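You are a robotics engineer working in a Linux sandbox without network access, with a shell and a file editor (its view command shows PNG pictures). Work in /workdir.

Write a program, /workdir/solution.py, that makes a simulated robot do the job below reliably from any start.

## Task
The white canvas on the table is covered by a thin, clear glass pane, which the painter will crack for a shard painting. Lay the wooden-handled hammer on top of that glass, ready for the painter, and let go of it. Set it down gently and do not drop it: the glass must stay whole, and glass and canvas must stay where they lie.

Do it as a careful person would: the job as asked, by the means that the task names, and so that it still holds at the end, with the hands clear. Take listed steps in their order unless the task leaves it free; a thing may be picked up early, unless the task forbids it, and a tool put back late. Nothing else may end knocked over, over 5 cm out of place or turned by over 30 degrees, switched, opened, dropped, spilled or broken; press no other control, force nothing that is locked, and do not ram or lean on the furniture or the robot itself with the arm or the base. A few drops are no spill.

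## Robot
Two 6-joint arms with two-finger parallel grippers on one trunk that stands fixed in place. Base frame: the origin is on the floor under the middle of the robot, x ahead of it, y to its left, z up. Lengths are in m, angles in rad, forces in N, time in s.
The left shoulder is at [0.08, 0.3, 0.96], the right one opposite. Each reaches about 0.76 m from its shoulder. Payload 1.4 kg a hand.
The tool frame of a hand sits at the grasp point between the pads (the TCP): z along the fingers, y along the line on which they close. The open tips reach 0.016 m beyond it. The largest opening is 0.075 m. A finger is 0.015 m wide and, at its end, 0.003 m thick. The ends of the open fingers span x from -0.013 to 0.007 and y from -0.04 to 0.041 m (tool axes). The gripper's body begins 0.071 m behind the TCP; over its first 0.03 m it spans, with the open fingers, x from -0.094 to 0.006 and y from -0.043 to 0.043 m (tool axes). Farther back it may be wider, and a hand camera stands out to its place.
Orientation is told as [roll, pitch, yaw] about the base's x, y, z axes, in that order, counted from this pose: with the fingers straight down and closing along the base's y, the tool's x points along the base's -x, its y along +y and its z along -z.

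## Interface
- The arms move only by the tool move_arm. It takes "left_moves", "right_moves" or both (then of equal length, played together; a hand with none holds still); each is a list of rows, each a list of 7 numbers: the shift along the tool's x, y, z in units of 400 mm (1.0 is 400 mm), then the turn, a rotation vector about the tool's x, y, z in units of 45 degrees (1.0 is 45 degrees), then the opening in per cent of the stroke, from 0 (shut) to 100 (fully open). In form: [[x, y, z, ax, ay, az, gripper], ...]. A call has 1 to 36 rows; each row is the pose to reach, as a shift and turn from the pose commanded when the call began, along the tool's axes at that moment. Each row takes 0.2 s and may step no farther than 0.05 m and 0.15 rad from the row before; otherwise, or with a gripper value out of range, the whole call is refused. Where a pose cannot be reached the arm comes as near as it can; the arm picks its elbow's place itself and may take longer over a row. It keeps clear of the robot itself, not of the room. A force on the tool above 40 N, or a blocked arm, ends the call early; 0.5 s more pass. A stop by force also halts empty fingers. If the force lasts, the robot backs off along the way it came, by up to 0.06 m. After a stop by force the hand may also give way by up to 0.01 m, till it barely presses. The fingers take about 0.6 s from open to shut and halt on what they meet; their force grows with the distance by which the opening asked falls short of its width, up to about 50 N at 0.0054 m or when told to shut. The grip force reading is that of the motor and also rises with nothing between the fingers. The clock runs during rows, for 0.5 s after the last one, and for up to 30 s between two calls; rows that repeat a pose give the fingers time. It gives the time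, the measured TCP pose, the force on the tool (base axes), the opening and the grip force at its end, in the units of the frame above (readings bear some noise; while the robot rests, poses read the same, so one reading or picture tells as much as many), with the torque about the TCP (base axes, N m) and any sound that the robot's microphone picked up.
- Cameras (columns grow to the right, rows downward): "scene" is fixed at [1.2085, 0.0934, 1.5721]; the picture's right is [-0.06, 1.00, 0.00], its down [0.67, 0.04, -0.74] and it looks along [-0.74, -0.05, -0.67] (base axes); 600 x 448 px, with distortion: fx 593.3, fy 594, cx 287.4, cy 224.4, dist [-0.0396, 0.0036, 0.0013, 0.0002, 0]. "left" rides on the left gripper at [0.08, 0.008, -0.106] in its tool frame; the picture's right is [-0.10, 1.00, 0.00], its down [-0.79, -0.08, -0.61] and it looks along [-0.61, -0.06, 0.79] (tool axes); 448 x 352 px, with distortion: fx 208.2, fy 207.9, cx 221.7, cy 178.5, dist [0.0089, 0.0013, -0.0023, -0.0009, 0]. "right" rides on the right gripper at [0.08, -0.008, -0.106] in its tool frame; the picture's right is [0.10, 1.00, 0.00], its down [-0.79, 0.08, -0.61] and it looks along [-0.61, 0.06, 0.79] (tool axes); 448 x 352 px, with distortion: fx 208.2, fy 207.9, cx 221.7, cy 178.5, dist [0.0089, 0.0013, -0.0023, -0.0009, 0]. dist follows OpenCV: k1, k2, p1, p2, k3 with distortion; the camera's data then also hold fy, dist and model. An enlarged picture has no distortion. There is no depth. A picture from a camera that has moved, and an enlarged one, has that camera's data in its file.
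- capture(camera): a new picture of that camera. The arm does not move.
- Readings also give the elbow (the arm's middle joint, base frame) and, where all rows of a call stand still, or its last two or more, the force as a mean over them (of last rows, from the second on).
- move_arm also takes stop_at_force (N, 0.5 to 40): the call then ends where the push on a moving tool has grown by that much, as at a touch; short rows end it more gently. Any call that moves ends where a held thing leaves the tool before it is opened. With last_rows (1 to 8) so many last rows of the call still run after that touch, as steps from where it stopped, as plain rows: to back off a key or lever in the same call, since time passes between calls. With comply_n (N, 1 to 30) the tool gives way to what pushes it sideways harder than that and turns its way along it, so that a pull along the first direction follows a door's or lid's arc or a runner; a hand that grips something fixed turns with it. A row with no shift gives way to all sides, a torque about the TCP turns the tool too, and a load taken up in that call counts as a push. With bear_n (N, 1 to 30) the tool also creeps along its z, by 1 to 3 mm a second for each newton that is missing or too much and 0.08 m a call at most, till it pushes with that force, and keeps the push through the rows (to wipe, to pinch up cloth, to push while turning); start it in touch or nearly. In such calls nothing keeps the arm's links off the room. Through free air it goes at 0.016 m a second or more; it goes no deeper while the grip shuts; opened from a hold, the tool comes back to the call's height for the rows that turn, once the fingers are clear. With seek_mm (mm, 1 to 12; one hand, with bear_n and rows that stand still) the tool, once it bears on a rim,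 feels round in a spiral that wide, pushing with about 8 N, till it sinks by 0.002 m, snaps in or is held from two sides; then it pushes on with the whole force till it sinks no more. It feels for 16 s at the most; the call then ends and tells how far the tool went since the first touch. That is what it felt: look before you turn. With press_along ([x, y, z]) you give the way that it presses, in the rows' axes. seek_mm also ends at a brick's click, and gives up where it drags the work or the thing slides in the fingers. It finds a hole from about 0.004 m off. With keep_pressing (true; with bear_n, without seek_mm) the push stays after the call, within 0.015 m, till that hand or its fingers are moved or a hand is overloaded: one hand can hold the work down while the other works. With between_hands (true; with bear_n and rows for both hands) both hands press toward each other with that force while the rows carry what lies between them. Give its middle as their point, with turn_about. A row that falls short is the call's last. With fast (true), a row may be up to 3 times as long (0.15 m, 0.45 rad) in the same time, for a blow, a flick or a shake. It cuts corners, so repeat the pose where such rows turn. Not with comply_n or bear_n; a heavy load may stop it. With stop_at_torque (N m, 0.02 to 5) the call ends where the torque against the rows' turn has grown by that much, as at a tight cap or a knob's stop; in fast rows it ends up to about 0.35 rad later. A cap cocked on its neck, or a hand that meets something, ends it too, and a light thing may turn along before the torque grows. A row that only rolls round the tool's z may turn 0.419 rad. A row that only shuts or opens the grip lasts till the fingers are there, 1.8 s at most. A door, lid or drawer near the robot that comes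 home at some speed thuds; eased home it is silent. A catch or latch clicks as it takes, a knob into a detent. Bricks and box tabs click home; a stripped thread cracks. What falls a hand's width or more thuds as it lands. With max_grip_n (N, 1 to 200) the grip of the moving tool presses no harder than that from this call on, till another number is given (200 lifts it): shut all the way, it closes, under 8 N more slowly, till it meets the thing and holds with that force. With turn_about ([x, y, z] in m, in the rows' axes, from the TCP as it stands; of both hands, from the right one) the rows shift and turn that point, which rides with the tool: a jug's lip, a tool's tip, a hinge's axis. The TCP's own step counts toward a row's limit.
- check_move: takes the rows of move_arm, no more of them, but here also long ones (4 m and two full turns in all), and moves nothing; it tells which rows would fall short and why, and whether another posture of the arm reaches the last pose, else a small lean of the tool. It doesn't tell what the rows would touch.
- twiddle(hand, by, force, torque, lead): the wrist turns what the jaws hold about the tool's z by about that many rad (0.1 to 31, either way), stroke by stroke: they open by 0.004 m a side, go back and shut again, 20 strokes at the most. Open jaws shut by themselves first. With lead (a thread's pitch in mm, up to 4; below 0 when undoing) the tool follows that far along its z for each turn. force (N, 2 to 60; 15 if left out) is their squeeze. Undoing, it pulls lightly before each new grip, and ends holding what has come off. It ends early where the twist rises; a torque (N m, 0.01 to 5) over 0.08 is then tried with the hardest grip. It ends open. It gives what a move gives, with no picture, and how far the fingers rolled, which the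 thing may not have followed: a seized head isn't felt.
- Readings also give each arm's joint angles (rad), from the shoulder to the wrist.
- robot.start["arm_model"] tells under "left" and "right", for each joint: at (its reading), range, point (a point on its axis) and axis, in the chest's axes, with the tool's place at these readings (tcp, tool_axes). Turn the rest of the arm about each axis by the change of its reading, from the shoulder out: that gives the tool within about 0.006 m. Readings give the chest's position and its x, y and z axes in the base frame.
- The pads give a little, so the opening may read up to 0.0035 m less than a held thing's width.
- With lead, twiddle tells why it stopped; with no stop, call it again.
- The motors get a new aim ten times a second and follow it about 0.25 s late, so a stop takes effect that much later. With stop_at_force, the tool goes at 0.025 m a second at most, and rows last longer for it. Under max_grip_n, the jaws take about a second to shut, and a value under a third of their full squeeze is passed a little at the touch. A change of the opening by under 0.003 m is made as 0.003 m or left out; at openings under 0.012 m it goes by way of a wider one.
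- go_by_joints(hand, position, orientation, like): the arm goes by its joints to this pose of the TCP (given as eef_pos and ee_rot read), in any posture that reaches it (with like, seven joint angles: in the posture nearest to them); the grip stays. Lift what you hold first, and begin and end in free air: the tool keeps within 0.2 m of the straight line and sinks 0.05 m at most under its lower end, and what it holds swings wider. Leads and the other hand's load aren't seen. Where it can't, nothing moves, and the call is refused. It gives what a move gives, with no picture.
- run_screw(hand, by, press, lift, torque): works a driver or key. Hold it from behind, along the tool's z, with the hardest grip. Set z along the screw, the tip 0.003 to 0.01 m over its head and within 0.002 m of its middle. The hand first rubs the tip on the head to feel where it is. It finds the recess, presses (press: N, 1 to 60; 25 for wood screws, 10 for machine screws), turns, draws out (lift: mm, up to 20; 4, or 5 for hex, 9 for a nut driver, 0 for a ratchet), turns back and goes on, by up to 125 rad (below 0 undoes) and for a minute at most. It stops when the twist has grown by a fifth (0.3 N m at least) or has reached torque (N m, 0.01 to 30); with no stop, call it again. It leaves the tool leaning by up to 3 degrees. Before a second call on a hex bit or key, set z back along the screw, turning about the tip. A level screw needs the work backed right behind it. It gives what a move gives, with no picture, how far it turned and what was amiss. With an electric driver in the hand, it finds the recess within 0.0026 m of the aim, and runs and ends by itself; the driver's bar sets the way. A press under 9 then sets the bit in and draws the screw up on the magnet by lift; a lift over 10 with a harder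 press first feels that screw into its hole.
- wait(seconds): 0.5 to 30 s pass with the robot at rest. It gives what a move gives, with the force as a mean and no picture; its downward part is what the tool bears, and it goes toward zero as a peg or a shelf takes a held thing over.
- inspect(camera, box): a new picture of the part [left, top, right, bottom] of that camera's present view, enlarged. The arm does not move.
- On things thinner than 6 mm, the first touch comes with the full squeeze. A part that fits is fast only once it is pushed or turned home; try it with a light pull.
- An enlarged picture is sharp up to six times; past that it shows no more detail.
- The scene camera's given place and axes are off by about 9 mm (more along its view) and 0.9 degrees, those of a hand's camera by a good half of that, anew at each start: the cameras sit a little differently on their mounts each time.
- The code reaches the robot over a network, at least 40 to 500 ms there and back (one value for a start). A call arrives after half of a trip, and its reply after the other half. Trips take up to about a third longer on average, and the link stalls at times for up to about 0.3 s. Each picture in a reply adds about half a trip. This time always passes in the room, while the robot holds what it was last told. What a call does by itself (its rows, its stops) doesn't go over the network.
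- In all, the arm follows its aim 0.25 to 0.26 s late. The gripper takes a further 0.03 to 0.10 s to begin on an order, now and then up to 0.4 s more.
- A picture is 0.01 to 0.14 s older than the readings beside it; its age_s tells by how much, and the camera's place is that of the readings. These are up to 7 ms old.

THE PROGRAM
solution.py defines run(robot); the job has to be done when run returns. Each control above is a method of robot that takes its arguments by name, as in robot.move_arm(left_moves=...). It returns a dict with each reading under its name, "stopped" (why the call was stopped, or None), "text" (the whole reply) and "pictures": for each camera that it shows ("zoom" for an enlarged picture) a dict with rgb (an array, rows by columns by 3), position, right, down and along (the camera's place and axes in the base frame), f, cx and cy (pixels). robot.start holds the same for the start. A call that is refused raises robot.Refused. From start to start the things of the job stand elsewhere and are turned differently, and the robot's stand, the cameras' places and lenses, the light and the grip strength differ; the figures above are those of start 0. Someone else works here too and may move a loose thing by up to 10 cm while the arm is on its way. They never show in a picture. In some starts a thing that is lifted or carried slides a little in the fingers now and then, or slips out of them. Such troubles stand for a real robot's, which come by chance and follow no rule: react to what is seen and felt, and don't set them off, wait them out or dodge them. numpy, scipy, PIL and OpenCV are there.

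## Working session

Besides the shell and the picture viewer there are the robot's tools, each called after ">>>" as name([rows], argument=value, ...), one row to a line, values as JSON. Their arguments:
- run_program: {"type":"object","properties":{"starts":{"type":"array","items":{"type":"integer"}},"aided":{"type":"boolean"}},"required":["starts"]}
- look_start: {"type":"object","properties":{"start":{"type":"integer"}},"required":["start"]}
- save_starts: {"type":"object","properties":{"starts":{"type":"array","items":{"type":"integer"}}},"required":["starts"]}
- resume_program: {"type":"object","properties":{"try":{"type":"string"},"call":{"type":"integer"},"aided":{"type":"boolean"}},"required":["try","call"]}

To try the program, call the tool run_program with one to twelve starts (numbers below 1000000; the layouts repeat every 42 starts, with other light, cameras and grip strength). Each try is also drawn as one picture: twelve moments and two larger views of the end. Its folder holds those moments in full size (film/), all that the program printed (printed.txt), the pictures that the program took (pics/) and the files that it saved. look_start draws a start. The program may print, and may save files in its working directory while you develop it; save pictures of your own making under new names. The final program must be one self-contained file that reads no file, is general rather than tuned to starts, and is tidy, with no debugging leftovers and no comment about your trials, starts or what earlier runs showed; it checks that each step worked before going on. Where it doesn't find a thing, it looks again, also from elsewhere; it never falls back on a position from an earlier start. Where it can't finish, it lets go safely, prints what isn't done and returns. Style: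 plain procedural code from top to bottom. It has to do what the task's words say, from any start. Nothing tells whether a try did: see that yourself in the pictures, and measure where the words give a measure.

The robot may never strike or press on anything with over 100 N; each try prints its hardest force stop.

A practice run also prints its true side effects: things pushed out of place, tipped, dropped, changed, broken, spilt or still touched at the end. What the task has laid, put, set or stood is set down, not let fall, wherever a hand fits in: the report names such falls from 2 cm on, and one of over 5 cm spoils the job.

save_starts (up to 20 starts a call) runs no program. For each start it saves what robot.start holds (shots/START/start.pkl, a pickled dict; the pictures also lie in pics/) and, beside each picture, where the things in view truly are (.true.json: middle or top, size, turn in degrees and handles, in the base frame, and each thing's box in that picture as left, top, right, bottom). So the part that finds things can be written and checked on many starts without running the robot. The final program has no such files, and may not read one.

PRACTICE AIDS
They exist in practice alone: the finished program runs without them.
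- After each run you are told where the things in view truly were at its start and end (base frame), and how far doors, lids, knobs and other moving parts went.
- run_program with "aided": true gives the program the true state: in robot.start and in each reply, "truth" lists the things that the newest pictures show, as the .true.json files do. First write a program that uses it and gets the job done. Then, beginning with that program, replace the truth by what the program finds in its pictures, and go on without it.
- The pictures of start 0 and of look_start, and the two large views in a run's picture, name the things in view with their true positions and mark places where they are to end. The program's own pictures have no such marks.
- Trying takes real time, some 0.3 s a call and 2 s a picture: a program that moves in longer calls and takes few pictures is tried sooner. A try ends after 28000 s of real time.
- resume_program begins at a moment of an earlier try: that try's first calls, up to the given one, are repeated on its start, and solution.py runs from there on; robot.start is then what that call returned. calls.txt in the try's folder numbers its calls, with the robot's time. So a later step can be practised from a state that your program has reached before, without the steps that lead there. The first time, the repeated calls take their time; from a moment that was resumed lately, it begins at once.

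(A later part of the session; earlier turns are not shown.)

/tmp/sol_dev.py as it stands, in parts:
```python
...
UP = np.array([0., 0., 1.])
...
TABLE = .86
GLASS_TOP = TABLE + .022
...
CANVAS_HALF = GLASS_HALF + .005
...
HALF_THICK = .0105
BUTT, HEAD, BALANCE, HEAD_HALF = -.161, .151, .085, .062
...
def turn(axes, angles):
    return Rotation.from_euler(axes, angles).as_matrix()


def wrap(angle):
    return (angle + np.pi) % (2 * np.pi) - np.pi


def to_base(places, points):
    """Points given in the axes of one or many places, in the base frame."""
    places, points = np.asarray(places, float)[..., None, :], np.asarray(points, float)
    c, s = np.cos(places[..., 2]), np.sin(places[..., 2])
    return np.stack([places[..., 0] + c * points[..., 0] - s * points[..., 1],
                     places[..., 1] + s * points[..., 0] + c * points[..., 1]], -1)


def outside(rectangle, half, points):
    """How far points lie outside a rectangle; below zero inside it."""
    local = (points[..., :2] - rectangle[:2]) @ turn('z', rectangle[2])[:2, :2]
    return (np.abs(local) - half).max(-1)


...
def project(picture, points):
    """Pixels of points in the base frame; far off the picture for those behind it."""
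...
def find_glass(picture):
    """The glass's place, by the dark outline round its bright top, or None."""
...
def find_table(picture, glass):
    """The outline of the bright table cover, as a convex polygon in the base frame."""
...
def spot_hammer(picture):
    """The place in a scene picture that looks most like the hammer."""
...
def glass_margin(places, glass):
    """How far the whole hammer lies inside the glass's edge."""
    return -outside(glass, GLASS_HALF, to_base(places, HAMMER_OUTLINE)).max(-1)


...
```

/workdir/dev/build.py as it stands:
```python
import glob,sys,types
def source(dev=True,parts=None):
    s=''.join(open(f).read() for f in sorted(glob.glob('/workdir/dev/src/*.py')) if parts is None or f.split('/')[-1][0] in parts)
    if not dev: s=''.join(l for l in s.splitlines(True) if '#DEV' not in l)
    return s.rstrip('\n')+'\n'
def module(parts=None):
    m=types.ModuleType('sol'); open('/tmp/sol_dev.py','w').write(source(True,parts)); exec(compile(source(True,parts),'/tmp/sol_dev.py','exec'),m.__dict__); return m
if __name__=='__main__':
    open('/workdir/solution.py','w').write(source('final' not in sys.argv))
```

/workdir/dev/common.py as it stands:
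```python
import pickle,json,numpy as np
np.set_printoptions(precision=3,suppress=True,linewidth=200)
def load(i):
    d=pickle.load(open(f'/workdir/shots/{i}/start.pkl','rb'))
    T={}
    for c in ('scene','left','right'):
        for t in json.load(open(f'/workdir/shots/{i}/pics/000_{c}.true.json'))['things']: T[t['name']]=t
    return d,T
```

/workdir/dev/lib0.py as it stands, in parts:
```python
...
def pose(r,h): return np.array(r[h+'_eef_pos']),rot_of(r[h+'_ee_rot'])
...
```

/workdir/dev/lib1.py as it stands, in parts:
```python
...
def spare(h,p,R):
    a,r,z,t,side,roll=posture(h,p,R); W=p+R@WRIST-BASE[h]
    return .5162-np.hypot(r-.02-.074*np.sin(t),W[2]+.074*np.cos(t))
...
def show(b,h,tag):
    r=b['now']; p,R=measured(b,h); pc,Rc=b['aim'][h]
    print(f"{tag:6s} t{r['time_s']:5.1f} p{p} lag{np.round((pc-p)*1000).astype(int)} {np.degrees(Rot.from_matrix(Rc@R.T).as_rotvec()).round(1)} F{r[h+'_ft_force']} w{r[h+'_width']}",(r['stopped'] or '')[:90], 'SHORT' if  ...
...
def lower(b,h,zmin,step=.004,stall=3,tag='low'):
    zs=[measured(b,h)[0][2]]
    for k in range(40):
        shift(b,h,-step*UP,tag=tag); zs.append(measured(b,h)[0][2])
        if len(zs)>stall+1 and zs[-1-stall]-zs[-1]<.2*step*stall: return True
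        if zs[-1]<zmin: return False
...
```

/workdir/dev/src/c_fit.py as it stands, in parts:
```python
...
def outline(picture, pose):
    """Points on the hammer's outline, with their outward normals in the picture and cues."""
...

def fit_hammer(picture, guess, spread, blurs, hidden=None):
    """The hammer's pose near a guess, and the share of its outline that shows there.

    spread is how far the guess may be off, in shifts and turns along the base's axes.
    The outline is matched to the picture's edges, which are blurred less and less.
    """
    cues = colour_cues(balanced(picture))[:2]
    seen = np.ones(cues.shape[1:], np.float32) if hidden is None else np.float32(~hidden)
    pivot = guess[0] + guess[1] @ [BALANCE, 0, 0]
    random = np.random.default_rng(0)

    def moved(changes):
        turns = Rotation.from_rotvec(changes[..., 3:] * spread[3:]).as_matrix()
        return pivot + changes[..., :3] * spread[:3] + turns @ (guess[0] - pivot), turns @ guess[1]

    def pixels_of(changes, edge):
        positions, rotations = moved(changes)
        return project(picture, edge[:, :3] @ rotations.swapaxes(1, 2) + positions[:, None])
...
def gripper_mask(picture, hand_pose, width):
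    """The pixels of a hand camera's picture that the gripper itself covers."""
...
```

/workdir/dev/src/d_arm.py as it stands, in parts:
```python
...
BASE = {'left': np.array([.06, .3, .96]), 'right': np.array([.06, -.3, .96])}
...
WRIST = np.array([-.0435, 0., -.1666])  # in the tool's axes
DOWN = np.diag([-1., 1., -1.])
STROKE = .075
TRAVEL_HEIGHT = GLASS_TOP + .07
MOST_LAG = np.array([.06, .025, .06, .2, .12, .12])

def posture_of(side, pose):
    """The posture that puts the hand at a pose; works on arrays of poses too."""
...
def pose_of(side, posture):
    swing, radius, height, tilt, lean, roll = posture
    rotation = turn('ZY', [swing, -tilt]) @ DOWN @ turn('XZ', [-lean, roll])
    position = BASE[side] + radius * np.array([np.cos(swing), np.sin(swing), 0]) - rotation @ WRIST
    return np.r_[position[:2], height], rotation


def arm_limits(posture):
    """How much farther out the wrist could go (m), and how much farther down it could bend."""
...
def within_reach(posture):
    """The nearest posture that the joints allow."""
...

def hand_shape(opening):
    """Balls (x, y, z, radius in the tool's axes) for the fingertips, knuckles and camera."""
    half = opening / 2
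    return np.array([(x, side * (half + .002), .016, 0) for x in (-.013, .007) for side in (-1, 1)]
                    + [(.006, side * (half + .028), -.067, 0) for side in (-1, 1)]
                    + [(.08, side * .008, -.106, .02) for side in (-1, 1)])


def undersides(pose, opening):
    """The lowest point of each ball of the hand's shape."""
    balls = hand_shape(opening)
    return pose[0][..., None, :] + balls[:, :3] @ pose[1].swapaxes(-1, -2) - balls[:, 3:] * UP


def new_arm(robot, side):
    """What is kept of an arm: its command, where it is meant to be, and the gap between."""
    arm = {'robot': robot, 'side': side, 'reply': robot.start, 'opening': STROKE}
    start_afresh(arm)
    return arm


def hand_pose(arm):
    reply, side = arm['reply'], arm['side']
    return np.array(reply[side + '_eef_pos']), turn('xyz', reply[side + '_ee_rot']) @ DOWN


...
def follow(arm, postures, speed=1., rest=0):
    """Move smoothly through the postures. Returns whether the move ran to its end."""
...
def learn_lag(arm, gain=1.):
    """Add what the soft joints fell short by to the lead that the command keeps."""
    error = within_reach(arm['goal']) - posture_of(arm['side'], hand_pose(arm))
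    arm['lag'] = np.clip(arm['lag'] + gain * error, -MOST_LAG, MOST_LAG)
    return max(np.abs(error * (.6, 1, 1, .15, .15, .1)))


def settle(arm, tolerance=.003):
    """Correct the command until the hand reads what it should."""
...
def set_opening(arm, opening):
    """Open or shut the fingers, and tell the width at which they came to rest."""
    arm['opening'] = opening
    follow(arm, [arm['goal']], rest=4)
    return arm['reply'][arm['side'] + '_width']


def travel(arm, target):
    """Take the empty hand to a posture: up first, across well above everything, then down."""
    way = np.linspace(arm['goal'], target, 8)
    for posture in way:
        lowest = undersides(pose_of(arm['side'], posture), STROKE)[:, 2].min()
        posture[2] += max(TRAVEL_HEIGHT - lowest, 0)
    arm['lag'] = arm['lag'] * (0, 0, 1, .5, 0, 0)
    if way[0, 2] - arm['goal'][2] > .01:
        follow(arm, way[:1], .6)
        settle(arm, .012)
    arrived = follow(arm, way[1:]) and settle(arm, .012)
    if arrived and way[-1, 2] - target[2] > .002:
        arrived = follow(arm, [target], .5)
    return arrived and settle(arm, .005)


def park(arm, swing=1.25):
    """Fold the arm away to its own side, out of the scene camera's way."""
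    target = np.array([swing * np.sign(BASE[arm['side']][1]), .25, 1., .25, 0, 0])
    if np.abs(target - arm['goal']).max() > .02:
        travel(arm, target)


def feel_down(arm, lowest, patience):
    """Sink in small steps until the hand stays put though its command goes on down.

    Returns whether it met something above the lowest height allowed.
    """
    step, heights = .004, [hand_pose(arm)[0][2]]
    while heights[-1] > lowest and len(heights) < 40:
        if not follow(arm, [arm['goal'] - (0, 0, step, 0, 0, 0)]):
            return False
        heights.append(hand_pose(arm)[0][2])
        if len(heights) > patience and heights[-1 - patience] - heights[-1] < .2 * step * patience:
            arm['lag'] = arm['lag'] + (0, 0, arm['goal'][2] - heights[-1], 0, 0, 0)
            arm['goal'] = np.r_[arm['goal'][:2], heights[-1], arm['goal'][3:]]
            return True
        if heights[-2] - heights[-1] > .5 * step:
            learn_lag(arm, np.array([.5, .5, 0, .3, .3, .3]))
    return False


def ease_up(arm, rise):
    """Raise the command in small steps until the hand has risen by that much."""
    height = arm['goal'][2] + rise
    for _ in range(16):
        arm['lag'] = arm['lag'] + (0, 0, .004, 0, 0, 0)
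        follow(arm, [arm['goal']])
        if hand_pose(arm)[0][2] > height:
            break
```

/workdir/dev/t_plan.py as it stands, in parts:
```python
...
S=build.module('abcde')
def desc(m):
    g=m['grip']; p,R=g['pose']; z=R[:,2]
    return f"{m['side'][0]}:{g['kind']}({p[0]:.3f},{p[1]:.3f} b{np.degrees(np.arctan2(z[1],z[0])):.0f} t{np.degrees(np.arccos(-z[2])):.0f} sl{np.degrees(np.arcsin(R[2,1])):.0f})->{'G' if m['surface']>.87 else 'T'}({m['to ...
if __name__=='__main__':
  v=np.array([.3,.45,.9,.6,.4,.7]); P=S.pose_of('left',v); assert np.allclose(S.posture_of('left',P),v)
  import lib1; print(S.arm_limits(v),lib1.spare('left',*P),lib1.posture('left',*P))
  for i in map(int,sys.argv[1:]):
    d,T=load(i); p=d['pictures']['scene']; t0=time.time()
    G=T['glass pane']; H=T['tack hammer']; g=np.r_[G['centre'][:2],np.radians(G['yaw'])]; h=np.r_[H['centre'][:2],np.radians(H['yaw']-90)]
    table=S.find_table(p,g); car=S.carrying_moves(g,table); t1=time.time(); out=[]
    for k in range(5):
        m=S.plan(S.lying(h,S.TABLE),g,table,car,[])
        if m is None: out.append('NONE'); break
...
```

```bash
cd /workdir/dev/src; python3 - <<'E'
s=open('d_arm.py').read()
a=s.index('def hand_shape'); b=s.index('def new_arm')
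s=s[:a]+'''def undersides(side, pose, opening):
    """The low points of a hand: four fingertip corners, two knuckles and the camera."""
    half = opening / 2
    points = np.array([(x, y * (half + .002), .016) for x in (-.013, .007) for y in (-1, 1)]
                      + [(.006, y * (half + .028), -.067) for y in (-1, 1)]
                      + [(.08, .008 * np.sign(BASE[side][1]), -.106)])
    return pose[0][..., None, :] + points @ pose[1].swapaxes(-1, -2) - np.outer(HAND_RADII, UP)


'''+s[b:]
s=s.replace("STROKE = .075\n","STROKE = .075\nHAND_RADII = np.array([0, 0, 0, 0, 0, 0, .02])\n")
s=s.replace("undersides(pose_of(arm['side'], posture), STROKE)","undersides(arm['side'], pose_of(arm['side'], posture), STROKE)")
open('d_arm.py','w').write(s)
E
cat > e_plan.py <<'E'
# ---------------------------------------------------------------- planning

HEAD_CORNERS = np.array([(.157, HEAD_HALF), (.141, HEAD_HALF), (.155, -HEAD_HALF),
                         (.146, -HEAD_HALF), (.161, 0)])
HAMMER_OUTLINE = np.vstack([HEAD_CORNERS, [(BUTT, .015), (BUTT, -.015)],
                            [(x, 0) for x in (-.11, -.06, -.01, .04, .09)]])
CARRY_RISE = .05


def make_grip(side, kind, point, bearing, tilt, roll=0., opening=STROKE, cost=0.):
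    """A hand's pose in the hammer's axes, with its fingertips just above the table.

    bearing is the way the fingers point, seen from above; the angles are in degrees.
    A hook has its lower fingertip at the point, any other grip its TCP.
    """
    rotation = turn('ZY', np.radians([bearing, -tilt])) @ DOWN @ turn('z', np.radians(roll))
    shape = undersides(side, (np.zeros(3), rotation), opening)
    tip = shape[shape[:4, 2].argmin()]
    position = np.r_[point, .002 - HALF_THICK - tip[2]]
    if kind == 'hook':
        position += (-tip[0], -tip[1], .009)
    camera = shape[-1] + position
    over_hammer = abs(camera[1]) < .04 and abs(camera[0]) < .185
    room = camera[2] - (HALF_THICK if over_hammer else -HALF_THICK)
    cost += np.inf if room < .004 else .8 * np.exp(-(room - .004) / .008)
    return {'side': side, 'kind': kind, 'pose': (position, rotation), 'opening': opening,
            'cost': cost}


def carrying_grips(side):
    """Level grips on the handle near the point of balance."""
    grips = [make_grip(side, 'carry', (x, 0), bearing, tilt, cost=cost)
             for x, cost in ((.07, .15), (BALANCE, 0), (.1, .05), (.115, .2))
             for bearing in (0, 180) for tilt in (0, 12, 24, 32, 38, 43, 47, 50)]
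    return [grip for grip in grips if grip['cost'] < np.inf]


def dragging_grips(side):
    """Grips that only draw the hammer along: on the handle, on the head, or hooked behind it.

    Rolling the hand lifts its camera, so that it can tilt farther and reach farther.
    """
    pinches = [make_grip(side, 'drag', (x, 0), bearing, tilt, cost=2 * (.05 - x))
               for x in (-.14, -.1, -.06, -.02, .02, .05)
               for bearing in (0, 180) for tilt in (0, 15, 28, 38, 45, 50)]
    slants = [(tilt, 0) for tilt in (25, 38, 45, 50, 54)]
    slants += [(tilt, sign * roll) for sign in (-1, 1) for tilt, roll in
               ((45, 25), (50, 15), (55, 25), (60, 25), (60, 35), (64, 32), (68, 38))]
    hooks = []
    for tilt, roll in slants:
        for askew in range(-60, 61, 10):
            if 40 < tilt < 56:
                pinches += [make_grip(side, 'drag', (x, 0), 180 + askew, tilt, roll, .056,
                                      .2 + abs(roll) / 60) for x in (.1, .112)]
            for end in (-1, 1):
                pinches += [make_grip(side, 'drag', (HEAD, end * y), askew - 90 * end, tilt, roll, .05,
                                      cost + abs(roll) / 60) for y, cost in ((.042, .2), (.052, .4))]
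                if end * roll >= 0 and tilt > 49:
                    hooks += [make_grip(side, 'hook', (HEAD - depth, end * .028), 180 + askew, tilt,
                                        roll, STROKE if roll else .056,
                                        cost + (askew / 55) ** 2 + (tilt - 45) / 40)
                              for depth, cost in ((.035, .6), (.028, .9), (.022, 1.5), (.016, 2.5))]
    for grip in pinches:
        closing = np.abs(grip['pose'][1][:2, 1])
        on_head = grip['pose'][0][0] == HEAD
        grip['cost'] += (np.arctan2(*(closing[::-1] if on_head else closing)) / .35) ** 2
    return [grip for grip in pinches + hooks if grip['cost'] < 5]


def lying(places, surface):
    """The hammer's pose, or poses, when it lies flat at these places."""
    places = np.asarray(places, float)
    position = np.concatenate([places[..., :2], 0 * places[..., :1] + surface + HALF_THICK], -1)
    return position, Rotation.from_rotvec(places[..., 2:] * UP).as_matrix()


def place_of(pose):
    return np.r_[pose[0][:2], np.arctan2(pose[1][1, 0], pose[1][0, 0])]


def compose(outer, inner):
    return outer[0] + outer[1] @ inner[0], outer[1] @ inner[1]


def tipped(pose, angle):
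    """A pose in the axes of a lying hammer, after the hammer has tipped up on its head."""
    rotation, pivot = turn('y', angle), np.array([HEAD, 0, -HALF_THICK])
    return compose((pivot - rotation @ pivot, rotation), pose)


def strain(grip, hammer, glass, tip=0.):
    """How near this grip on a hammer at these poses comes to the arm's limits or the canvas."""
    hand = compose(hammer, tipped(grip['pose'], tip))
    posture = posture_of(grip['side'], hand)
    reach = arm_limits(posture)[0]
    bend = arm_limits(posture + (0, 0, CARRY_RISE * (grip['kind'] == 'carry'), 0, 0, 0))[1]
    shape = undersides(grip['side'], hand, grip['opening'])
    above = shape[..., 2] - GLASS_TOP + np.where(HAND_RADII > 0, 0, .02)
    above = np.where(hammer[0][..., 2:] > GLASS_TOP, above, shape[..., 2] - GLASS_TOP)
    gap = np.maximum(outside(glass, CANVAS_HALF, shape) - HAND_RADII, 2 * above).min(-1)
    margins = [(reach, .008, .8), (bend - .08, .1, .4), (gap - .012, .012, 1.),
               (1.85 - np.abs(posture[..., 5]), .2, .3), (1.1 - np.abs(posture[..., 4]), .2, .3),
               (posture[..., 1] - .27, .04, .4), (1.3 - np.abs(posture[..., 0]), .15, .3)]
    return sum(np.where(margin < 0, np.inf, weight * np.exp(-np.abs(margin) / scale))
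               for margin, scale, weight in margins)


def table_room(places, glass, table):
    """The room that a hammer at these places has from the canvas and from the table's edge."""
    points = to_base(places, HAMMER_OUTLINE)
    edges = np.roll(table, -1, 0) - table
    inward = np.c_[-edges[:, 1], edges[:, 0]] / np.linalg.norm(edges, axis=1)[:, None]
    from_edge = (points @ inward.T - (table * inward).sum(1)).min(-1)
    from_edge = from_edge - np.interp(HAMMER_OUTLINE[:, 0], (BUTT, 0), (-.07, .025))
    return np.minimum(outside(glass, CANVAS_HALF, points), from_edge).min(-1)


def glass_margins(places, glass):
    """How far the hammer's head, and how far all of it, lies inside the glass's edge."""
    return [-outside(glass, GLASS_HALF, to_base(places, points)).max(-1)
            for points in (HEAD_CORNERS, HAMMER_OUTLINE)]


def end_cost(places, glass):
    """How poor these places are for the hammer to end at."""
    head, whole = glass_margins(places, glass)
    off_centre = np.linalg.norm(places[..., :2] - glass[:2], axis=-1)
    return ((np.maximum(.035 - head, 0) / .015) ** 2 + np.maximum(.035 - whole, 0) / .03
            + .5 * (off_centre / .08) ** 2)


def grid(*axes):
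    return np.stack(np.meshgrid(*axes, indexing='ij'), -1).reshape(-1, len(axes))


def carrying_moves(glass, table):
    """For each carrying grip: where best to take the hammer, and what the rest of the job costs."""
    headings = np.radians(np.arange(0, 360, 10))
    on_glass = grid(np.arange(-.09, .091, .01), np.arange(-.09, .091, .01), headings)
    on_glass[:, :2] += glass[:2]
    on_glass = on_glass[end_cost(on_glass, glass) < 10]
    on_table = grid(np.arange(.3, .9, .025), np.arange(-.6, .7, .025), headings[::2])
    on_table = on_table[table_room(on_table, glass, table) > .035]
    ends, glass_poses = end_cost(on_glass, glass), lying(on_glass, GLASS_TOP)
    moves = []
    for grip in carrying_grips('left') + carrying_grips('right'):
        tips = (0., .08, .15) if grip['pose'][1][0, 2] < -.65 else (0.,)
        costs = np.array([strain(grip, glass_poses, glass, tip) + ends + 6 * tip for tip in tips])
        tip, best = np.unravel_index(costs.argmin(), costs.shape)
        moves.append({'grip': grip, 'to': on_glass[best], 'surface': GLASS_TOP, 'tip': tips[tip],
                      'cost': 1 + grip['cost'] + costs.min()})
    if len(on_table):
        table_poses = lying(on_table, TABLE)
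        strains = np.array([strain(move['grip'], table_poses, glass) for move in moves])
        cramped = .5 * np.exp(-(table_room(on_table, glass, table) - .035) / .02)
        for _ in range(2):
            onward = (strains + [[move['cost']] for move in moves]).min(0) + cramped
            for move, there in zip(moves, strains):
                total = 1 + move['grip']['cost'] + there + onward
                if total.min() < move['cost']:
                    move.update(to=on_table[total.argmin()], surface=TABLE, tip=0., cost=total.min())
    return [move for move in moves if move['cost'] < np.inf]


def dragging_move(grip, place, glass, table, carries):
    """Where best to draw the hammer with this grip, and what the rest of the job costs."""
    if grip['kind'] == 'hook':
        pulls = grid([.04, .06, .08, .11, .14], [place[2]], [0])
    else:
        pulls = grid([.05, .09, .13, .17], np.arange(16) * np.pi / 8, [-.6, -.3, 0, .3, .6])
    least_room = min(table_room(place, glass, table) - .005, .025)
    held = to_base(place, grip['pose'][0][:2])[0]
    for share in (.3, .65, 1.):
        shifts = share * pulls[:, :1] * np.c_[np.cos(pulls[:, 1]), np.sin(pulls[:, 1])]
        places = np.c_[held + shifts, place[2] + share * pulls[:, 2]]
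        places[:, :2] = to_base(places, -grip['pose'][0][:2])[:, 0]
        effort = strain(grip, lying(places, TABLE), glass)
        free = (effort < np.inf) & (table_room(places, glass, table) > least_room)
        pulls, places, effort = pulls[free], places[free], effort[free]
        if not len(places):
            return {'cost': np.inf}
    poses = lying(places, TABLE)
    onward = np.min([strain(move['grip'], poses, glass) + move['cost'] for move in carries], 0)
    gained = np.subtract(*[np.linalg.norm(to_base(at, [BALANCE, 0])[..., 0, :] - BASE[grip['side']][:2],
                                          axis=-1) for at in (place, places)])
    onward = np.minimum(onward, np.where(gained > .02, 14 - 20 * gained, np.inf))
    total = 1 + grip['cost'] + effort + onward + 2 * pulls[:, 0] + .6 * np.abs(pulls[:, 2])
    return {'grip': grip, 'to': places[total.argmin()], 'surface': TABLE, 'tip': 0.,
            'cost': total.min()}


def plan(hammer, glass, table, failed):
    """The best next move of the hammer, or None; grips like those that failed cost more."""
    def start_cost(grip):
        alike = sum((other['side'], other['kind']) == (grip['side'], grip['kind'])
                    and np.abs(other['pose'][1] - grip['pose'][1]).max() < .15 for other in failed)
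        return strain(grip, hammer, glass) + .4 * alike

    carries = carrying_moves(glass, table)
    if not carries:
        return None
    best = min((dict(move, cost=move['cost'] + start_cost(move['grip'])) for move in carries),
               key=lambda move: move['cost'])
    grips = dragging_grips('left') + dragging_grips('right') if hammer[0][2] < GLASS_TOP else []
    starts = sorted(((start_cost(grip), grip) for grip in grips),
                    key=lambda start: start[0] + start[1]['cost'])
    for cost, grip in starts[:15] + starts[15:150:5]:
        if cost + grip['cost'] + 2 < best['cost']:
            move = dragging_move(grip, place_of(hammer), glass, table, carries)
            if move['cost'] + cost < best['cost']:
                best = dict(move, cost=move['cost'] + cost)
    return best if best['cost'] < np.inf else None


E
cd /workdir; python3 - <<'E'
s=open('dev/t_plan.py').read()
s=s.replace("m['side'][0]","g['side'][0]").replace("car=S.carrying_moves(g,table); ","").replace("table,car,[]","table,[]").replace("""f"margin {S.glass_margin(h,g):.3f}\"""","""f"margin {np.round(S.glass_margins(h,g),3)}\"""")
s=s.replace("  import lib1; print(S.arm_limits(v),lib1.spare('left',*P),lib1.posture('left',*P))\n","")
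open('dev/t_plan.py','w').write(s)
E
export OMP_NUM_THREADS=1 OPENBLAS_NUM_THREADS=1; python3 dev/t_plan.py $(seq 0 20) > /tmp/a0 2>&1 & python3 dev/t_plan.py $(seq 21 41) > /tmp/a1 2>&1; wait; cat /tmp/a0 /tmp/a1 | sed 's/,0.000//g; s/ sl0//g; s/0\././g'
```

```text
0 r:drag(-.020 b0 t28)->T(.46,-.05,-12) c3.9 l:carry(.070 b0 t38)->G(.54,.24,-60) c1.8 margin [.035 .034] .0s 3.9s
1 r:carry(.115 b180 t50)->G(.47,.12,-90) c2.5 margin [.036 .036] .0s 1.8s
2 NONE .0s 1.9s
3 r:carry(.115 b180 t47)->G(.42,.05,-90) c2.4 margin [.036 .036] .0s 1.9s
4 r:drag(.151,.042 b-100 t50 sl-11)->T(.68,-.43,124) c3.5 r:carry(.100 b180 t38)->G(.42,.04,-90) c1.3 margin [.036 .036] .0s 4.7s
5 r:drag(.151,.042 b-90 t38)->T(.54,-.37,98) c3.5 r:carry(.085 b180 t38)->G(.46,.17,-90) c1.3 margin [.036 .036] .0s 4.5s
6 r:drag(.151,.042 b-90 t38)->T(.68,-.27,134) c2.7 r:carry(.100 b180 t38)->G(.46,.18,-90) c1.3 margin [.036 .036] .0s 4.2s
7 r:hook(.140,-.007 b150 t68 sl-35)->T(.84,-.21,-136) c16.5 r:drag(.151,-.042 b120 t45)->T(.71,-.21,-136) c5.9 r:carry(.100 b180 t38)->G(.47,.00,-90) c1.4 margin [.036 .036] .0s 7.1s
8 r:hook(.115,-.001 b-170 t68 sl-35)->T(.78,-.38,171) c4.4 r:carry(.100 b180 t43)->G(.46,-.07,-90) c1.4 margin [.036 .036] .0s 5.2s
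9 r:drag(.151,-.042 b120 t45 sl17)->T(.68,-.38,-158) c3.7 r:carry(.085 b180 t32)->G(.42,.01,-90) c1.1 margin [.036 .036] .0s 4.8s
10 r:drag(-.020 b0 t28)->T(.46,.01,14) c2.6 l:carry(.085 b0 t32)->G(.47,.35,90) c1.2 margin [.037 .036] .0s 4.2s
11 l:drag(.151,-.042 b110 t55 sl20)->T(.63,-.10,174) c4.4 l:carry(.100 b180 t43)->G(.49,.39,-120) c1.5 margin [.036 .034] .0s 5.3s
12 l:carry(.085 b180 t32)->T(.65,.15,-160) c6.3 r:carry(.115 b180 t43)->G(.79,-.19,-180) c5.1 margin [ .026 -.053] .0s 5.8s
13 r:drag(.151,.042 b-120 t45 sl-17)->T(.73,-.24,177) c3.6 r:carry(.085 b180 t38)->G(.42,.06,-90) c1.1 margin [.036 .036] .0s 4.5s
14 r:carry(.115 b180 t47)->T(.70,.03,-180) c3.1 l:carry(.100 b180 t43)->G(.71,.35,-140) c1.3 margin [.036 .036] .0s 3.8s
15 r:carry(.115 b180 t43)->G(.46,.22,-90) c1.5 margin [.036 .036] .0s 2.0s
16 r:drag(-.060 b0 t38)->T(.60,-.26,-22) c4.3 r:carry(.070 b0 t38)->G(.39,.13,80) c2.8 margin [.031 .025] .0s 5.3s
17 r:carry(.115 b180 t47)->G(.42,.01,-90) c2.2 margin [.036 .036] .0s 2.3s
18 r:drag(.151,-.042 b90 t45)->T(.71,-.02,-128) c4.9 r:carry(.115 b180 t43)->T(.65,-.02,160) c2.9 l:carry(.085 b180 t38)->G(.68,.31,-140) c1.2 margin [.036 .036] .0s 6.1s
19 r:drag(.151,-.042 b100 t45)->T(.68,-.23,-131) c3.5 r:carry(.085 b180 t38)->G(.42,-.00,-90) c1.2 margin [.036 .036] .0s 3.8s
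20 l:carry(.085 b0 t24)->T(.48,.15,-80) c7.9 r:carry(.115 b180 t47)->G(.86,-.20,-180) tip.15 c6.8 margin [ .026 -.053] .0s 6.8s
21 r:carry(.115 b180 t50)->G(.88,-.26,-180) tip.15 c6.9 margin [ .026 -.053] .0s 3.2s
22 r:drag(.151,-.042 b120 t50 sl11)->T(.67,-.10,-124) c4.7 r:carry(.085 b180 t38)->G(.47,.14,-90) c1.2 margin [.036 .036] .0s 4.7s
23 r:drag(.151,-.042 b120 t45 sl17)->T(.74,-.04,-140) c5.8 r:carry(.115 b180 t43)->T(.70,.00,-180) c3.4 l:carry(.115 b180 t43)->G(.69,.31,-140) c1.5 margin [.036 .036] .0s 6.2s
24 r:drag(.151,-.042 b90 t45)->T(.67,-.12,-121) c3.1 r:carry(.100 b180 t38)->G(.47,.14,-90) c1.2 margin [.036 .036] .0s 4.4s
25 r:drag(-.060 b0 t38)->T(.55,-.38,22) c2.8 r:carry(.085 b0 t32)->G(.42,.02,90) c1.2 margin [.037 .036] .0s 5.8s
26 r:drag(.151,.042 b-90 t38)->T(.59,-.10,125) c2.8 l:carry(.085 b180 t38)->G(.49,.37,-120) c1.3 margin [.036 .034] .0s 4.7s
27 r:drag(-.100 b0 t28)->T(.48,-.05,-2) c3.8 l:carry(.070 b0 t38)->G(.47,.24,-90) c1.8 margin [.036 .036] .0s 4.1s
28 r:carry(.115 b180 t47)->G(.71,-.11,-120) c3.0 margin [.026 .026] .0s 2.8s
29 r:drag(.151,.042 b-110 t55 sl-20)->T(.74,-.29,158) c3.7 r:carry(.100 b180 t38)->G(.47,.16,-90) c1.2 margin [.036 .036] .0s 4.9s
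30 r:carry(.115 b180 t47)->G(.78,-.17,-140) c5.0 margin [ .029 -.025] .0s 3.2s
31 r:drag(-.060 b0 t38)->T(.53,-.16,11) c4.4 r:carry(.085 b0 t32)->T(.40,-.07,-20) c2.7 l:carry(.085 b0 t32)->G(.45,.23,-90) c1.4 margin [.036 .036] .0s 6.4s
32 r:drag(.151,-.052 b90 t45)->T(.66,-.31,-129) c3.7 r:carry(.085 b180 t38)->G(.42,.02,-90) c1.2 margin [.036 .036] .0s 6.0s
33 r:drag(-.060 b0 t28)->T(.51,-.17,-8) c4.9 r:carry(.085 b0 t32)->T(.40,-.02,-60) c3.4 l:carry(.085 b0 t38)->G(.56,.18,-80) c1.9 margin [.034 .034] .0s 6.1s
34 r:drag(.151,-.052 b110 t50 sl-11)->T(.75,-.14,-132) c8.0 r:carry(.115 b180 t43)->G(.52,.05,-90) c1.9 margin [.036 .036] .0s 4.6s
35 r:carry(.115 b180 t47)->G(.47,.12,-90) c2.4 margin [.036 .036] .0s 1.8s
36 l:carry(.085 b180 t32)->T(.65,.13,-160) c6.7 r:carry(.115 b180 t47)->G(.83,-.24,-180) tip.08 c5.6 margin [ .026 -.053] .0s 5.7s
37 r:drag(-.060 b0 t28)->T(.45,-.09,-2) c3.8 l:carry(.070 b0 t38)->G(.51,.23,-90) c2.1 margin [.036 .036] .0s 3.9s
38 r:drag(-.020 b0 t28)->T(.50,.01,-16) c2.9 l:carry(.085 b0 t38)->G(.50,.31,60) c1.5 margin [.036 .034] .0s 4.0s
39 r:carry(.115 b180 t47)->G(.83,-.29,-180) c5.6 margin [ .026 -.053] .0s 3.0s
40 l:hook(.154,.018 b-120 t68 sl35)->T(.79,.10,103) c18.3 l:drag(.151,.052 b-110 t45 sl17)->T(.73,.05,137) c1.0 l:carry(.115 b180 t38)->G(.44,.37,-120) c2.5 margin [.036 .034] .0s 6.7s
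41 r:drag(.151,.042 b-90 t45)->T(.65,-.45,117) c3.2 r:carry(.085 b180 t38)->G(.42,-.00,-90) c1.3 margin [.036 .036] .0s 4.8s
```

```bash
cd /workdir/dev/src; python3 - <<'E'
s=open('d_arm.py').read()
a=s.index('def feel_down'); b=s.index('def ease_up')
s=s[:a]+'''def feel_down(arm, expected, patience):
    """Sink in small steps until the hand stays put though its command goes on down.

    Returns the height at which it met something, or None.  Well above the expected height
    it is more patient, since friction in the joints can hold the hand for a few steps.
    """
    step, heights = .004, [hand_pose(arm)[0][2]]
    while heights[-1] > expected - .035 and len(heights) < 40:
        if not follow(arm, [arm['goal'] - (0, 0, step, 0, 0, 0)]):
            return None
        heights.append(hand_pose(arm)[0][2])
        steps = patience + int(np.clip((heights[-1] - expected - .004) / step, 0, 3))
        if len(heights) > steps and heights[-1 - steps] - heights[-1] < .2 * step * steps:
            gap = np.array([0, 0, heights[-1] - arm['goal'][2], 0, 0, 0])
            arm['goal'], arm['lag'] = arm['goal'] + gap, arm['lag'] - gap
            return heights[-1]
        if heights[-2] - heights[-1] > .5 * step:
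            learn_lag(arm, np.array([.5, .5, 0, .3, .3, .3]))
    return None


'''+s[b:]
open('d_arm.py','w').write(s)
s=open('c_fit.py').read()
s=s.replace("def fit_hammer(picture, guess, spread, blurs, hidden=None):","def fit_hammer(picture, guess, spread, blurs, pivot, hidden=None):")
s=s.replace("    pivot = guess[0] + guess[1] @ [BALANCE, 0, 0]\n","")
s=s.replace("spread is how far the guess may be off, in shifts and turns along the base's axes.","spread is how far the guess may be off: shifts, and turns about the pivot, in base axes.")
open('c_fit.py','w').write(s)
E
cat > f_job.py <<'E'
# ---------------------------------------------------------------- finding things

def corrected(picture, change):
    """The picture with its camera shifted and turned a little."""
    rotation = Rotation.from_rotvec(change[3:]).as_matrix()
    return dict(picture, position=picture['position'] + change[:3],
                **{axis: rotation @ picture[axis] for axis in ('right', 'down', 'along')})


def calibrated(picture, sightings):
    """The scene picture with its camera moved to agree with what the hands have seen.

    A sighting is a point in the base frame and the scene camera's pixel for it.
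    """
    change, spread = np.zeros(6), np.array([.007, .007, .007, .014, .014, .014])
    if sightings:
        points, pixels = map(np.array, zip(*sightings))
        for _ in range(2):
            now = project(corrected(picture, change * spread), points)
            slopes = np.array([project(corrected(picture, (change + nudge) * spread), points) - now
                               for nudge in np.eye(6) * .01]).reshape(6, -1) / .01
            change = np.linalg.solve(slopes @ slopes.T + 3. ** 2 * len(points) * np.eye(6),
                                     slopes @ ((pixels - now).ravel() + slopes.T @ change))
    return corrected(picture, change * spread)


def hammer_in_scene(picture, glass, near=None):
    """The pose of the lying hammer in a scene picture, or None; near narrows the search."""
    if near is None:
        place = spot_hammer(picture)
        raised = place.copy()
        raised[:2] += ((picture['position'][:2] - place[:2]) * (GLASS_TOP - TABLE)
                       / (picture['position'][2] - TABLE))
        on_glass = outside(glass, CANVAS_HALF, to_base(raised, [BALANCE, 0]))[0] < 0
        near = lying(raised, GLASS_TOP) if on_glass else lying(place, TABLE)
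    pose, shown = fit_hammer(picture, near, np.array([.006, .006, 1e-4, 1e-3, 1e-3, .04]),
                             (2.5, 1.5, 1.), near[0])
    note('scene', picture, pose, shown)  #DEV
    return pose if shown > .45 else None


def read_scene(picture, sightings):
    """The glass, the table and the hammer in a scene picture, or None if one is missing."""
    picture = calibrated(picture, sightings)
    glass = find_glass(picture)
    hammer = None if glass is None else hammer_in_scene(picture, glass)
    say('glass', glass, DEBUG)  #DEV
    if hammer is None:
        return None
    return {'picture': picture, 'glass': glass, 'table': find_table(picture, glass),
            'hammer': hammer}


def scene_picture(robot):
    return snap(robot, 'scene')  #DEV
    return robot.capture(camera='scene')['pictures']['scene']


def hammer_from_hand(arm, guess, doubt):
    """The hammer's pose as the hand's camera sees it, or None; doubt is the guess's error."""
    side = arm['side']
    picture = snap(arm['robot'], side) if 1 else None  #DEV
    if 0:  #DEV
      picture = arm['robot'].capture(camera=side)['pictures'][side]
    hand = hand_pose(arm)
    hidden = gripper_mask(picture, hand, arm['reply'][side + '_width'])
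    spread = np.array([doubt, doubt, .6 * doubt, 2 * doubt, 2 * doubt, 2 * doubt])
    blurs = [blur for blur in (12, 8, 5, 3, 2, 1.2) if blur < 600 * doubt]
    pose, shown = fit_hammer(picture, guess, spread, blurs, hand[0], hidden)
    note('hand', picture, pose, shown, guess, hidden, hand, doubt)  #DEV
    return pose if shown > .6 else None


def survey(arm, hammer):
    """Look at the hammer from a hand held well above it; returns its pose as seen, or None."""
    base = BASE[arm['side']]
    head, middle = [hammer[0] + hammer[1] @ [x, 0, 0] - base for x in (HEAD, 0)]
    target = head if np.hypot(*head[:2]) < np.hypot(*middle[:2]) + .05 else (head + 2 * middle) / 3
    target = .75 * target + .25 * middle
    distance = np.hypot(*target[:2])
    for back, rise in ((.07, .105), (.11, .135)):
        tilt = np.interp(distance, (.4, .55, .75), (.35, .52, .8))
        posture = np.array([np.arctan2(target[1], target[0]), 0, hammer[0][2] + rise, tilt, 0, 0])
        posture[1] = max(distance - back + WRIST[2] * np.sin(tilt) - WRIST[0] * np.cos(tilt), .27)
        posture[1] += min(arm_limits(posture)[0] - .012, 0)
        travel(arm, within_reach(posture))
        seen = hammer_from_hand(arm, (hammer[0] + .008 * UP, hammer[1]), .028)
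        if seen is not None:
            return seen
    return None


def flattened(seen, like):
    """The pose seen from a hand, laid flat at the height of another."""
    place = place_of(seen)
    place[:2] = (seen[0] + seen[1] @ [BALANCE, 0, 0])[:2]
    place[:2] = to_base(place, [-BALANCE, 0])[0]
    return lying(place, like[0][2] - HALF_THICK)


def apart(first, second):
    """The most that the head or the butt differs between two poses of the hammer."""
    return max(np.linalg.norm(first[0] - second[0] + (first[1] - second[1]) @ [x, 0, 0])
               for x in (HEAD, BUTT))


# ---------------------------------------------------------------- moving the hammer

def take_hold(arm, grip, seen):
    """Bring the hand to a grip on the hammer. Returns the hammer's pose then, or None."""
    side = arm['side']
    arm['opening'] = grip['opening']
    target = posture_of(side, compose(seen, grip['pose']))
    travel(arm, within_reach(target + (0, -.015, .05, 0, 0, 0)))
    seen = hammer_from_hand(arm, seen, .012)
    if seen is None:
        return None
    target = posture_of(side, compose(seen, grip['pose']))
    say('target', target, 'reach', arm_limits(target))  #DEV
    for height in (.035, .016):
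        if not follow(arm, [within_reach(target + (0, 0, height, 0, 0, 0))], .4):
            return None
        learn_lag(arm, .8)
    arm['goal'] = target + (0, 0, .016, 0, 0, 0)
    touch = feel_down(arm, target[2], 3)
    say('touch', touch, 'expected', target[2] - .002, 'off', posture_of(side, hand_pose(arm)) - target)  #DEV
    snap(arm['robot'], side, 'touch')  #DEV
    if touch is None or touch > target[2] + .015:
        return None
    if grip['kind'] != 'hook':
        ease_up(arm, .0015)
        width = set_opening(arm, 0)
        say('width', width)  #DEV
        if not .006 < width < .036:
            return None
    return seen


def way_between(grip, start, end):
    """Places for the hammer that keep the gripping hand on an arc about its arm's base."""
    base, (point, rotation) = BASE[grip['side']][:2], grip['pose']
    bearing = np.arctan2(-rotation[1, 0], -rotation[0, 0])
    polar = []
    for place in (start, end):
        x, y = to_base(place, point[:2])[0] - base
        polar.append([np.arctan2(y, x), np.hypot(x, y), wrap(place[2] + bearing - np.arctan2(y, x))])
    polar = np.array(polar)
    length = np.linalg.norm((polar[1] - polar[0]) * (polar[:, 1].max(), 1, .2))
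    swing, radius, aslant = np.linspace(*polar, 2 + int(length / .05)).T
    outward = np.c_[np.cos(swing), np.sin(swing)]
    places = np.c_[base + radius[:, None] * outward, aslant + swing - bearing]
    places[:, :2] = to_base(places, -point[:2])[:, 0]
    too_near = np.maximum(.22 - to_base(places, [BUTT, 0])[:, 0, 0], 0)
    places[1:-1, :2] += (too_near[:, None] * outward)[1:-1]
    return places


def shift_hammer(arm, move, hammer, glass):
    """Take the held hammer to the move's place and set it down. Returns whether all went well."""
    grip, side = move['grip'], arm['side']
    places = way_between(grip, place_of(hammer), move['to'])
    surface = hammer[0][2] - HALF_THICK
    start = posture_of(side, compose(hammer, grip['pose']))
    misread = arm['goal'] - start

    def posture_at(place, height, tip=0.):
        posture = posture_of(side, compose(lying(place, height), tipped(grip['pose'], tip)))
        sag = .07 * max(posture[1] - start[1], 0)
        return posture + misread + (0, 0, sag, 0, 0, 0)

    if grip['kind'] == 'hook':
        arm['lag'] = arm['lag'] - (0, 0, .005, 0, 0, 0)
        return follow(arm, [posture_at(place, surface) for place in places[1:]], .25)
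    if grip['kind'] == 'drag':
        height = surface + .008
    elif outside(glass, CANVAS_HALF, to_base(places, HAMMER_OUTLINE)).min() < .05:
        height = TABLE + CARRY_RISE
    else:
        height = TABLE + .03
    if not (follow(arm, [posture_at(places[0], height)], .35) and settle(arm, .005)):
        return False
    if grip['kind'] == 'carry':  #DEV
        hammer_from_hand(arm, compose(hand_pose(arm), inverse(grip['pose'])), .012)  #DEV
    for place in places[1:]:
        if not follow(arm, [posture_at(place, height)], .5) or not holding(arm):
            return False
        learn_lag(arm, .7)
    if grip['kind'] == 'carry':  #DEV
        hammer_from_hand(arm, compose(hand_pose(arm), inverse(grip['pose'])), .012)  #DEV
    down = posture_at(places[-1], move['surface'], move['tip'])
    if grip['kind'] == 'carry':
        follow(arm, [down + (0, 0, height - move['surface'], 0, 0, 0)], .4)
        settle(arm, .005)
        follow(arm, [down + (0, 0, min(height - move['surface'] - .015, .015), 0, 0, 0)], .25)
    touch = feel_down(arm, down[2], 4)
    say('set down', touch, 'expected', down[2], 'lag', arm['lag'])  #DEV
    if grip['kind'] == 'carry':  #DEV
        snap(arm['robot'], side, 'down'); snap(arm['robot'], 'scene', 'down')  #DEV
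    return touch is not None


def inverse(pose):
    return -pose[1].T @ pose[0], pose[1].T


def holding(arm):
    return arm['opening'] == 0 and arm['reply'][arm['side'] + '_width'] > .005


def let_go(arm, opening):
    """Open the fingers where they are, and lift the hand clear."""
    if arm['opening'] < opening:
        set_opening(arm, opening)
    follow(arm, [arm['goal'] + (0, 0, .045, 0, 0, 0)], .35)
    settle(arm, .012)


def laid_well(view, tries):
    """Whether the hammer lies on the glass, as far inside its edge as the arms can manage."""
    if view['hammer'][0][2] < GLASS_TOP:
        return False
    head, whole = glass_margins(place_of(view['hammer']), view['glass'])
    say('margins', head, whole)  #DEV
    return head > .004 and (whole > .004 or tries > 0)


def run(robot):
    arms = {side: new_arm(robot, side) for side in BASE}
    sightings, failed, placings = [], [], 0
    for attempt in range(12):
        for arm in arms.values():
            park(arm)
            arm['opening'] = STROKE
        picture = scene_picture(robot)
        view = read_scene(picture, sightings)
        if view is None:
            continue
        if laid_well(view, placings):
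            print('The hammer lies on the glass.')
            return
        move = plan(view['hammer'], view['glass'], view['table'], failed)
        head = view['hammer'][0] + view['hammer'][1] @ [HEAD, 0, 0]
        side = move['grip']['side'] if move else min(BASE, key=lambda s: np.linalg.norm(head - BASE[s]))
        seen = survey(arms[side], view['hammer'])
        if seen is None:
            continue
        again = hammer_in_scene(calibrated(scene_picture(robot), sightings), view['glass'], view['hammer'])
        if again is None:
            park(arms[side])
            again = hammer_in_scene(calibrated(scene_picture(robot), sightings), view['glass'], view['hammer'])
        if again is None or apart(again, view['hammer']) > .012:
            continue
        hammer = flattened(seen, view['hammer'])
        sightings.append((hammer[0] + hammer[1] @ [BALANCE, 0, 0],
                          project(view['picture'], again[0] + again[1] @ [BALANCE, 0, 0])))
        view = read_scene(picture, sightings) or view
        move = plan(hammer, view['glass'], view['table'], failed)
        say('PLAN', describe(move))  #DEV
        if move is None:
            break
        if move['grip']['side'] != side:
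            park(arms[side])
            side = move['grip']['side']
            seen = survey(arms[side], hammer)
            if seen is None:
                continue
        arm = arms[side]
        seen = take_hold(arm, move['grip'], seen)
        if seen is None or not shift_hammer(arm, move, flattened(seen, hammer), view['glass']):
            failed.append(move['grip'])
            say('FAILED')  #DEV
        elif move['surface'] == GLASS_TOP:
            placings += 1
        let_go(arm, move['grip']['opening'])
    for arm in arms.values():
        park(arm)
    print('Not done: the hammer does not lie on the glass.')


E
cat > g_dev.py <<'E'
import pickle  #DEV
np.set_printoptions(precision=3, suppress=True, linewidth=200)  #DEV
LOG, TRUTH, FITS, CLOCK = open('log.txt', 'w'), {}, [], [0.]  #DEV
def say(*a):  #DEV
    print(f'{CLOCK[0]:6.1f}', *[round(float(x), 3) if isinstance(x, (float, np.floating)) else np.array(x) if isinstance(x, tuple) else x for x in a], file=LOG, flush=True)  #DEV
def trace(arm, goal):  #DEV
    r, h = arm['reply'], arm['side']; m = posture_of(h, hand_pose(arm)); CLOCK[0] = r['time_s']  #DEV
    odd = [l for l in r['text'].split('\n') if any(w in l.lower() for w in ('short', 'sound', 'heard', 'microphone'))]  #DEV
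    say('   .', h[0], m, 'err', np.round((goal - m) * 1000).astype(int), 'lead', np.round((arm['command'] - m) * 1000).astype(int), 'F', np.round(r[h + '_ft_force']).astype(int), r[h + '_width'])  #DEV
    if odd or r['stopped']: say('!!', r['stopped'], odd)  #DEV
def snap(robot, camera, tag=None):  #DEV
    r = robot.capture(camera=camera); CLOCK[0] = r['time_s']  #DEV
    for t in r.get('truth') or []: TRUTH[t['name']] = t  #DEV
    if tag and 'tack hammer' in TRUTH: t = TRUTH['tack hammer']; say('truth', tag, t['centre'], t['yaw'] - 90, t['tilt'], t['foot_top_z'])  #DEV
    if tag: FITS.append(dict(kind=tag, picture=r['pictures'][camera], pose=None, shown=0, truth=dict(TRUTH), t=CLOCK[0])); pickle.dump(FITS, open('fits.pkl', 'wb'))  #DEV
    return r['pictures'][camera]  #DEV
def note(kind, picture, pose, shown, guess=None, hidden=None, hand=None, doubt=None):  #DEV
    FITS.append(dict(kind=kind, picture=picture, pose=pose, shown=shown, guess=guess, hidden=hidden, hand=hand, doubt=doubt, truth=dict(TRUTH), t=CLOCK[0])); pickle.dump(FITS, open('fits.pkl', 'wb'))  #DEV
    out = [f'fit {kind} #{len(FITS) - 1}', shown, pose[0], round(np.degrees(place_of(pose)[2]))]  #DEV
    if guess is not None: out += ['vs guess', np.round(guess[1].T @ (pose[0] - guess[0] + (pose[1] - guess[1]) @ [BALANCE, 0, 0]) * 1000), np.degrees(Rotation.from_matrix(guess[1].T @ pose[1]).as_rotvec()).round(1)]  #DEV
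    if 'tack hammer' in TRUTH:  #DEV
        t = TRUTH['tack hammer']; true = np.array(t['centre']), turn('z', np.radians(t['yaw'] - 90))  #DEV
        out += ['vs truth', np.round(true[1].T @ (pose[0] - true[0] + (pose[1] - true[1]) @ [BALANCE, 0, 0]) * 1000), np.degrees(Rotation.from_matrix(true[1].T @ pose[1]).as_rotvec()).round(1), 'tilt', t['tilt'], t['foot_top_z']]  #DEV
    say(*out)  #DEV
def describe(m):  #DEV
    if m is None: return None  #DEV
    g = m['grip']; p, R = g['pose']; z = R[:, 2]  #DEV
    return f"{g['side'][0]}:{g['kind']}({p[0]:.3f},{p[1]:.3f} b{np.degrees(np.arctan2(z[1],z[0])):.0f} t{np.degrees(np.arccos(-z[2])):.0f} sl{np.degrees(np.arcsin(R[2,1])):.0f})->{'G' if m['surface']>.87 else 'T'}({m['to'][0]:.2f},{m['to'][1]:.2f},{np.degrees(wrap(m['to'][2])):.0f}){' tip%.2f'%m['tip'] if m['tip'] else ''} c{m['cost']:.1f}"  #DEV
E
cd /workdir; python3 - <<'E'
s=open('dev/src/f_job.py').read()
s=s.replace("""    picture = snap(arm['robot'], side) if 1 else None  #DEV
    if 0:  #DEV
      picture = arm['robot'].capture(camera=side)['pictures'][side]
""","""    picture = take_picture(arm['robot'], side)
""").replace("""def scene_picture(robot):
    return snap(robot, 'scene')  #DEV
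    return robot.capture(camera='scene')['pictures']['scene']""","""def take_picture(robot, camera='scene'):
    return snap(robot, camera)  #DEV
    return robot.capture(camera=camera)['pictures'][camera]""").replace("scene_picture(robot)","take_picture(robot)")
open('dev/src/f_job.py','w').write(s)
E
python3 dev/build.py; cat > dev/show.py <<'E'
"""python3 dev/show.py RUNDIR [idx...] -> pics/show.png with overlays of logged fits"""
import sys,pickle; sys.path.insert(0,'/workdir/dev')
import build,cv2,numpy as np
S=build.module('abcde')
def draw(e,txt,size=(400,314)):
    p=e['picture']; im=p['rgb'].copy()
    if e['pose'] is not None:
        pts=S.outline(p,e['pose'])[:,:3]
        for q in S.project(p,pts@e['pose'][1].T+e['pose'][0]): cv2.circle(im,tuple(np.clip(q,-1e4,1e4).astype(int).tolist()),1 if e['kind']=='hand' else 0,(0,255,0),-1)
    im=cv2.resize(im,size); cv2.putText(im,txt,(4,size[1]-8),0,.55,(255,255,0),2); return im
def sheet(ims,cols=5,out='/workdir/pics/show.png'):
    ims=list(ims); cols=min(cols,len(ims))
    while len(ims)%cols: ims.append(ims[0]*0)
    cv2.imwrite(out,np.vstack([np.hstack(ims[i:i+cols]) for i in range(0,len(ims),cols)])[...,::-1])
if __name__=='__main__':
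    ims=[]
    for a in sys.argv[1:]:
        d,_,idx=a.partition(':'); F=pickle.load(open(f'/workdir/runs/{d}/fits.pkl','rb'))
        idx=[int(i) for i in idx.split(',')] if idx else [i for i,e in enumerate(F) if e['kind']!='scene']
        ims+=[draw(F[i],f"{d[9:]} #{i} {F[i]['kind']} {F[i]['shown']:.2f}") for i in idx]
    sheet(ims)
E
```

```text
(no output)
```

>>> run_program(starts=[15,0], aided=true)

```text
start 15: the program crashed; ended at 11 s after 5 calls; force stops 0; side effects: none; picture: runs/016_start15/film.png
truly, at the start (base frame, m): tack hammer middle [0.774, -0.19, 0.87], turned -102.0 degrees; glass pane middle [0.47, 0.22, 0.881], turned 90.0 degrees; white canvas middle [0.47, 0.22, 0.87], turned 90.0 degrees
truly, at the end (base frame, m): tack hammer middle [0.774, -0.19, 0.87], turned -102.0 degrees; glass pane middle [0.47, 0.22, 0.881], turned 90.0 degrees
Traceback (most recent call last):
  File "solution.py", line 924, in run
    picture = take_picture(robot)
  File "solution.py", line 747, in take_picture
    return snap(robot, camera)  #DEV
  File "solution.py", line 981, in snap
    r = robot.capture(camera=camera); CLOCK[0] = r['time_s']  #DEV
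                                                 ~^^^^^^^^^^
KeyError: 'time_s'

start 0: the program crashed; ended at 13 s after 7 calls; force stops 0; side effects: none; picture: runs/016_start0/film.png
truly, at the start (base frame, m): tack hammer middle [0.621, -0.107, 0.87], turned 112.0 degrees; glass pane middle [0.561, 0.23, 0.881], turned 90.0 degrees; white canvas middle [0.561, 0.23, 0.87], turned 90.0 degrees
truly, at the end (base frame, m): tack hammer middle [0.621, -0.107, 0.87], turned 112.0 degrees; glass pane middle [0.561, 0.23, 0.881], turned 90.0 degrees
Traceback (most recent call last):
  File "solution.py", line 924, in run
    picture = take_picture(robot)
  File "solution.py", line 747, in take_picture
    return snap(robot, camera)  #DEV
  File "solution.py", line 981, in snap
    r = robot.capture(camera=camera); CLOCK[0] = r['time_s']  #DEV
                                                 ~^^^^^^^^^^
KeyError: 'time_s'
```

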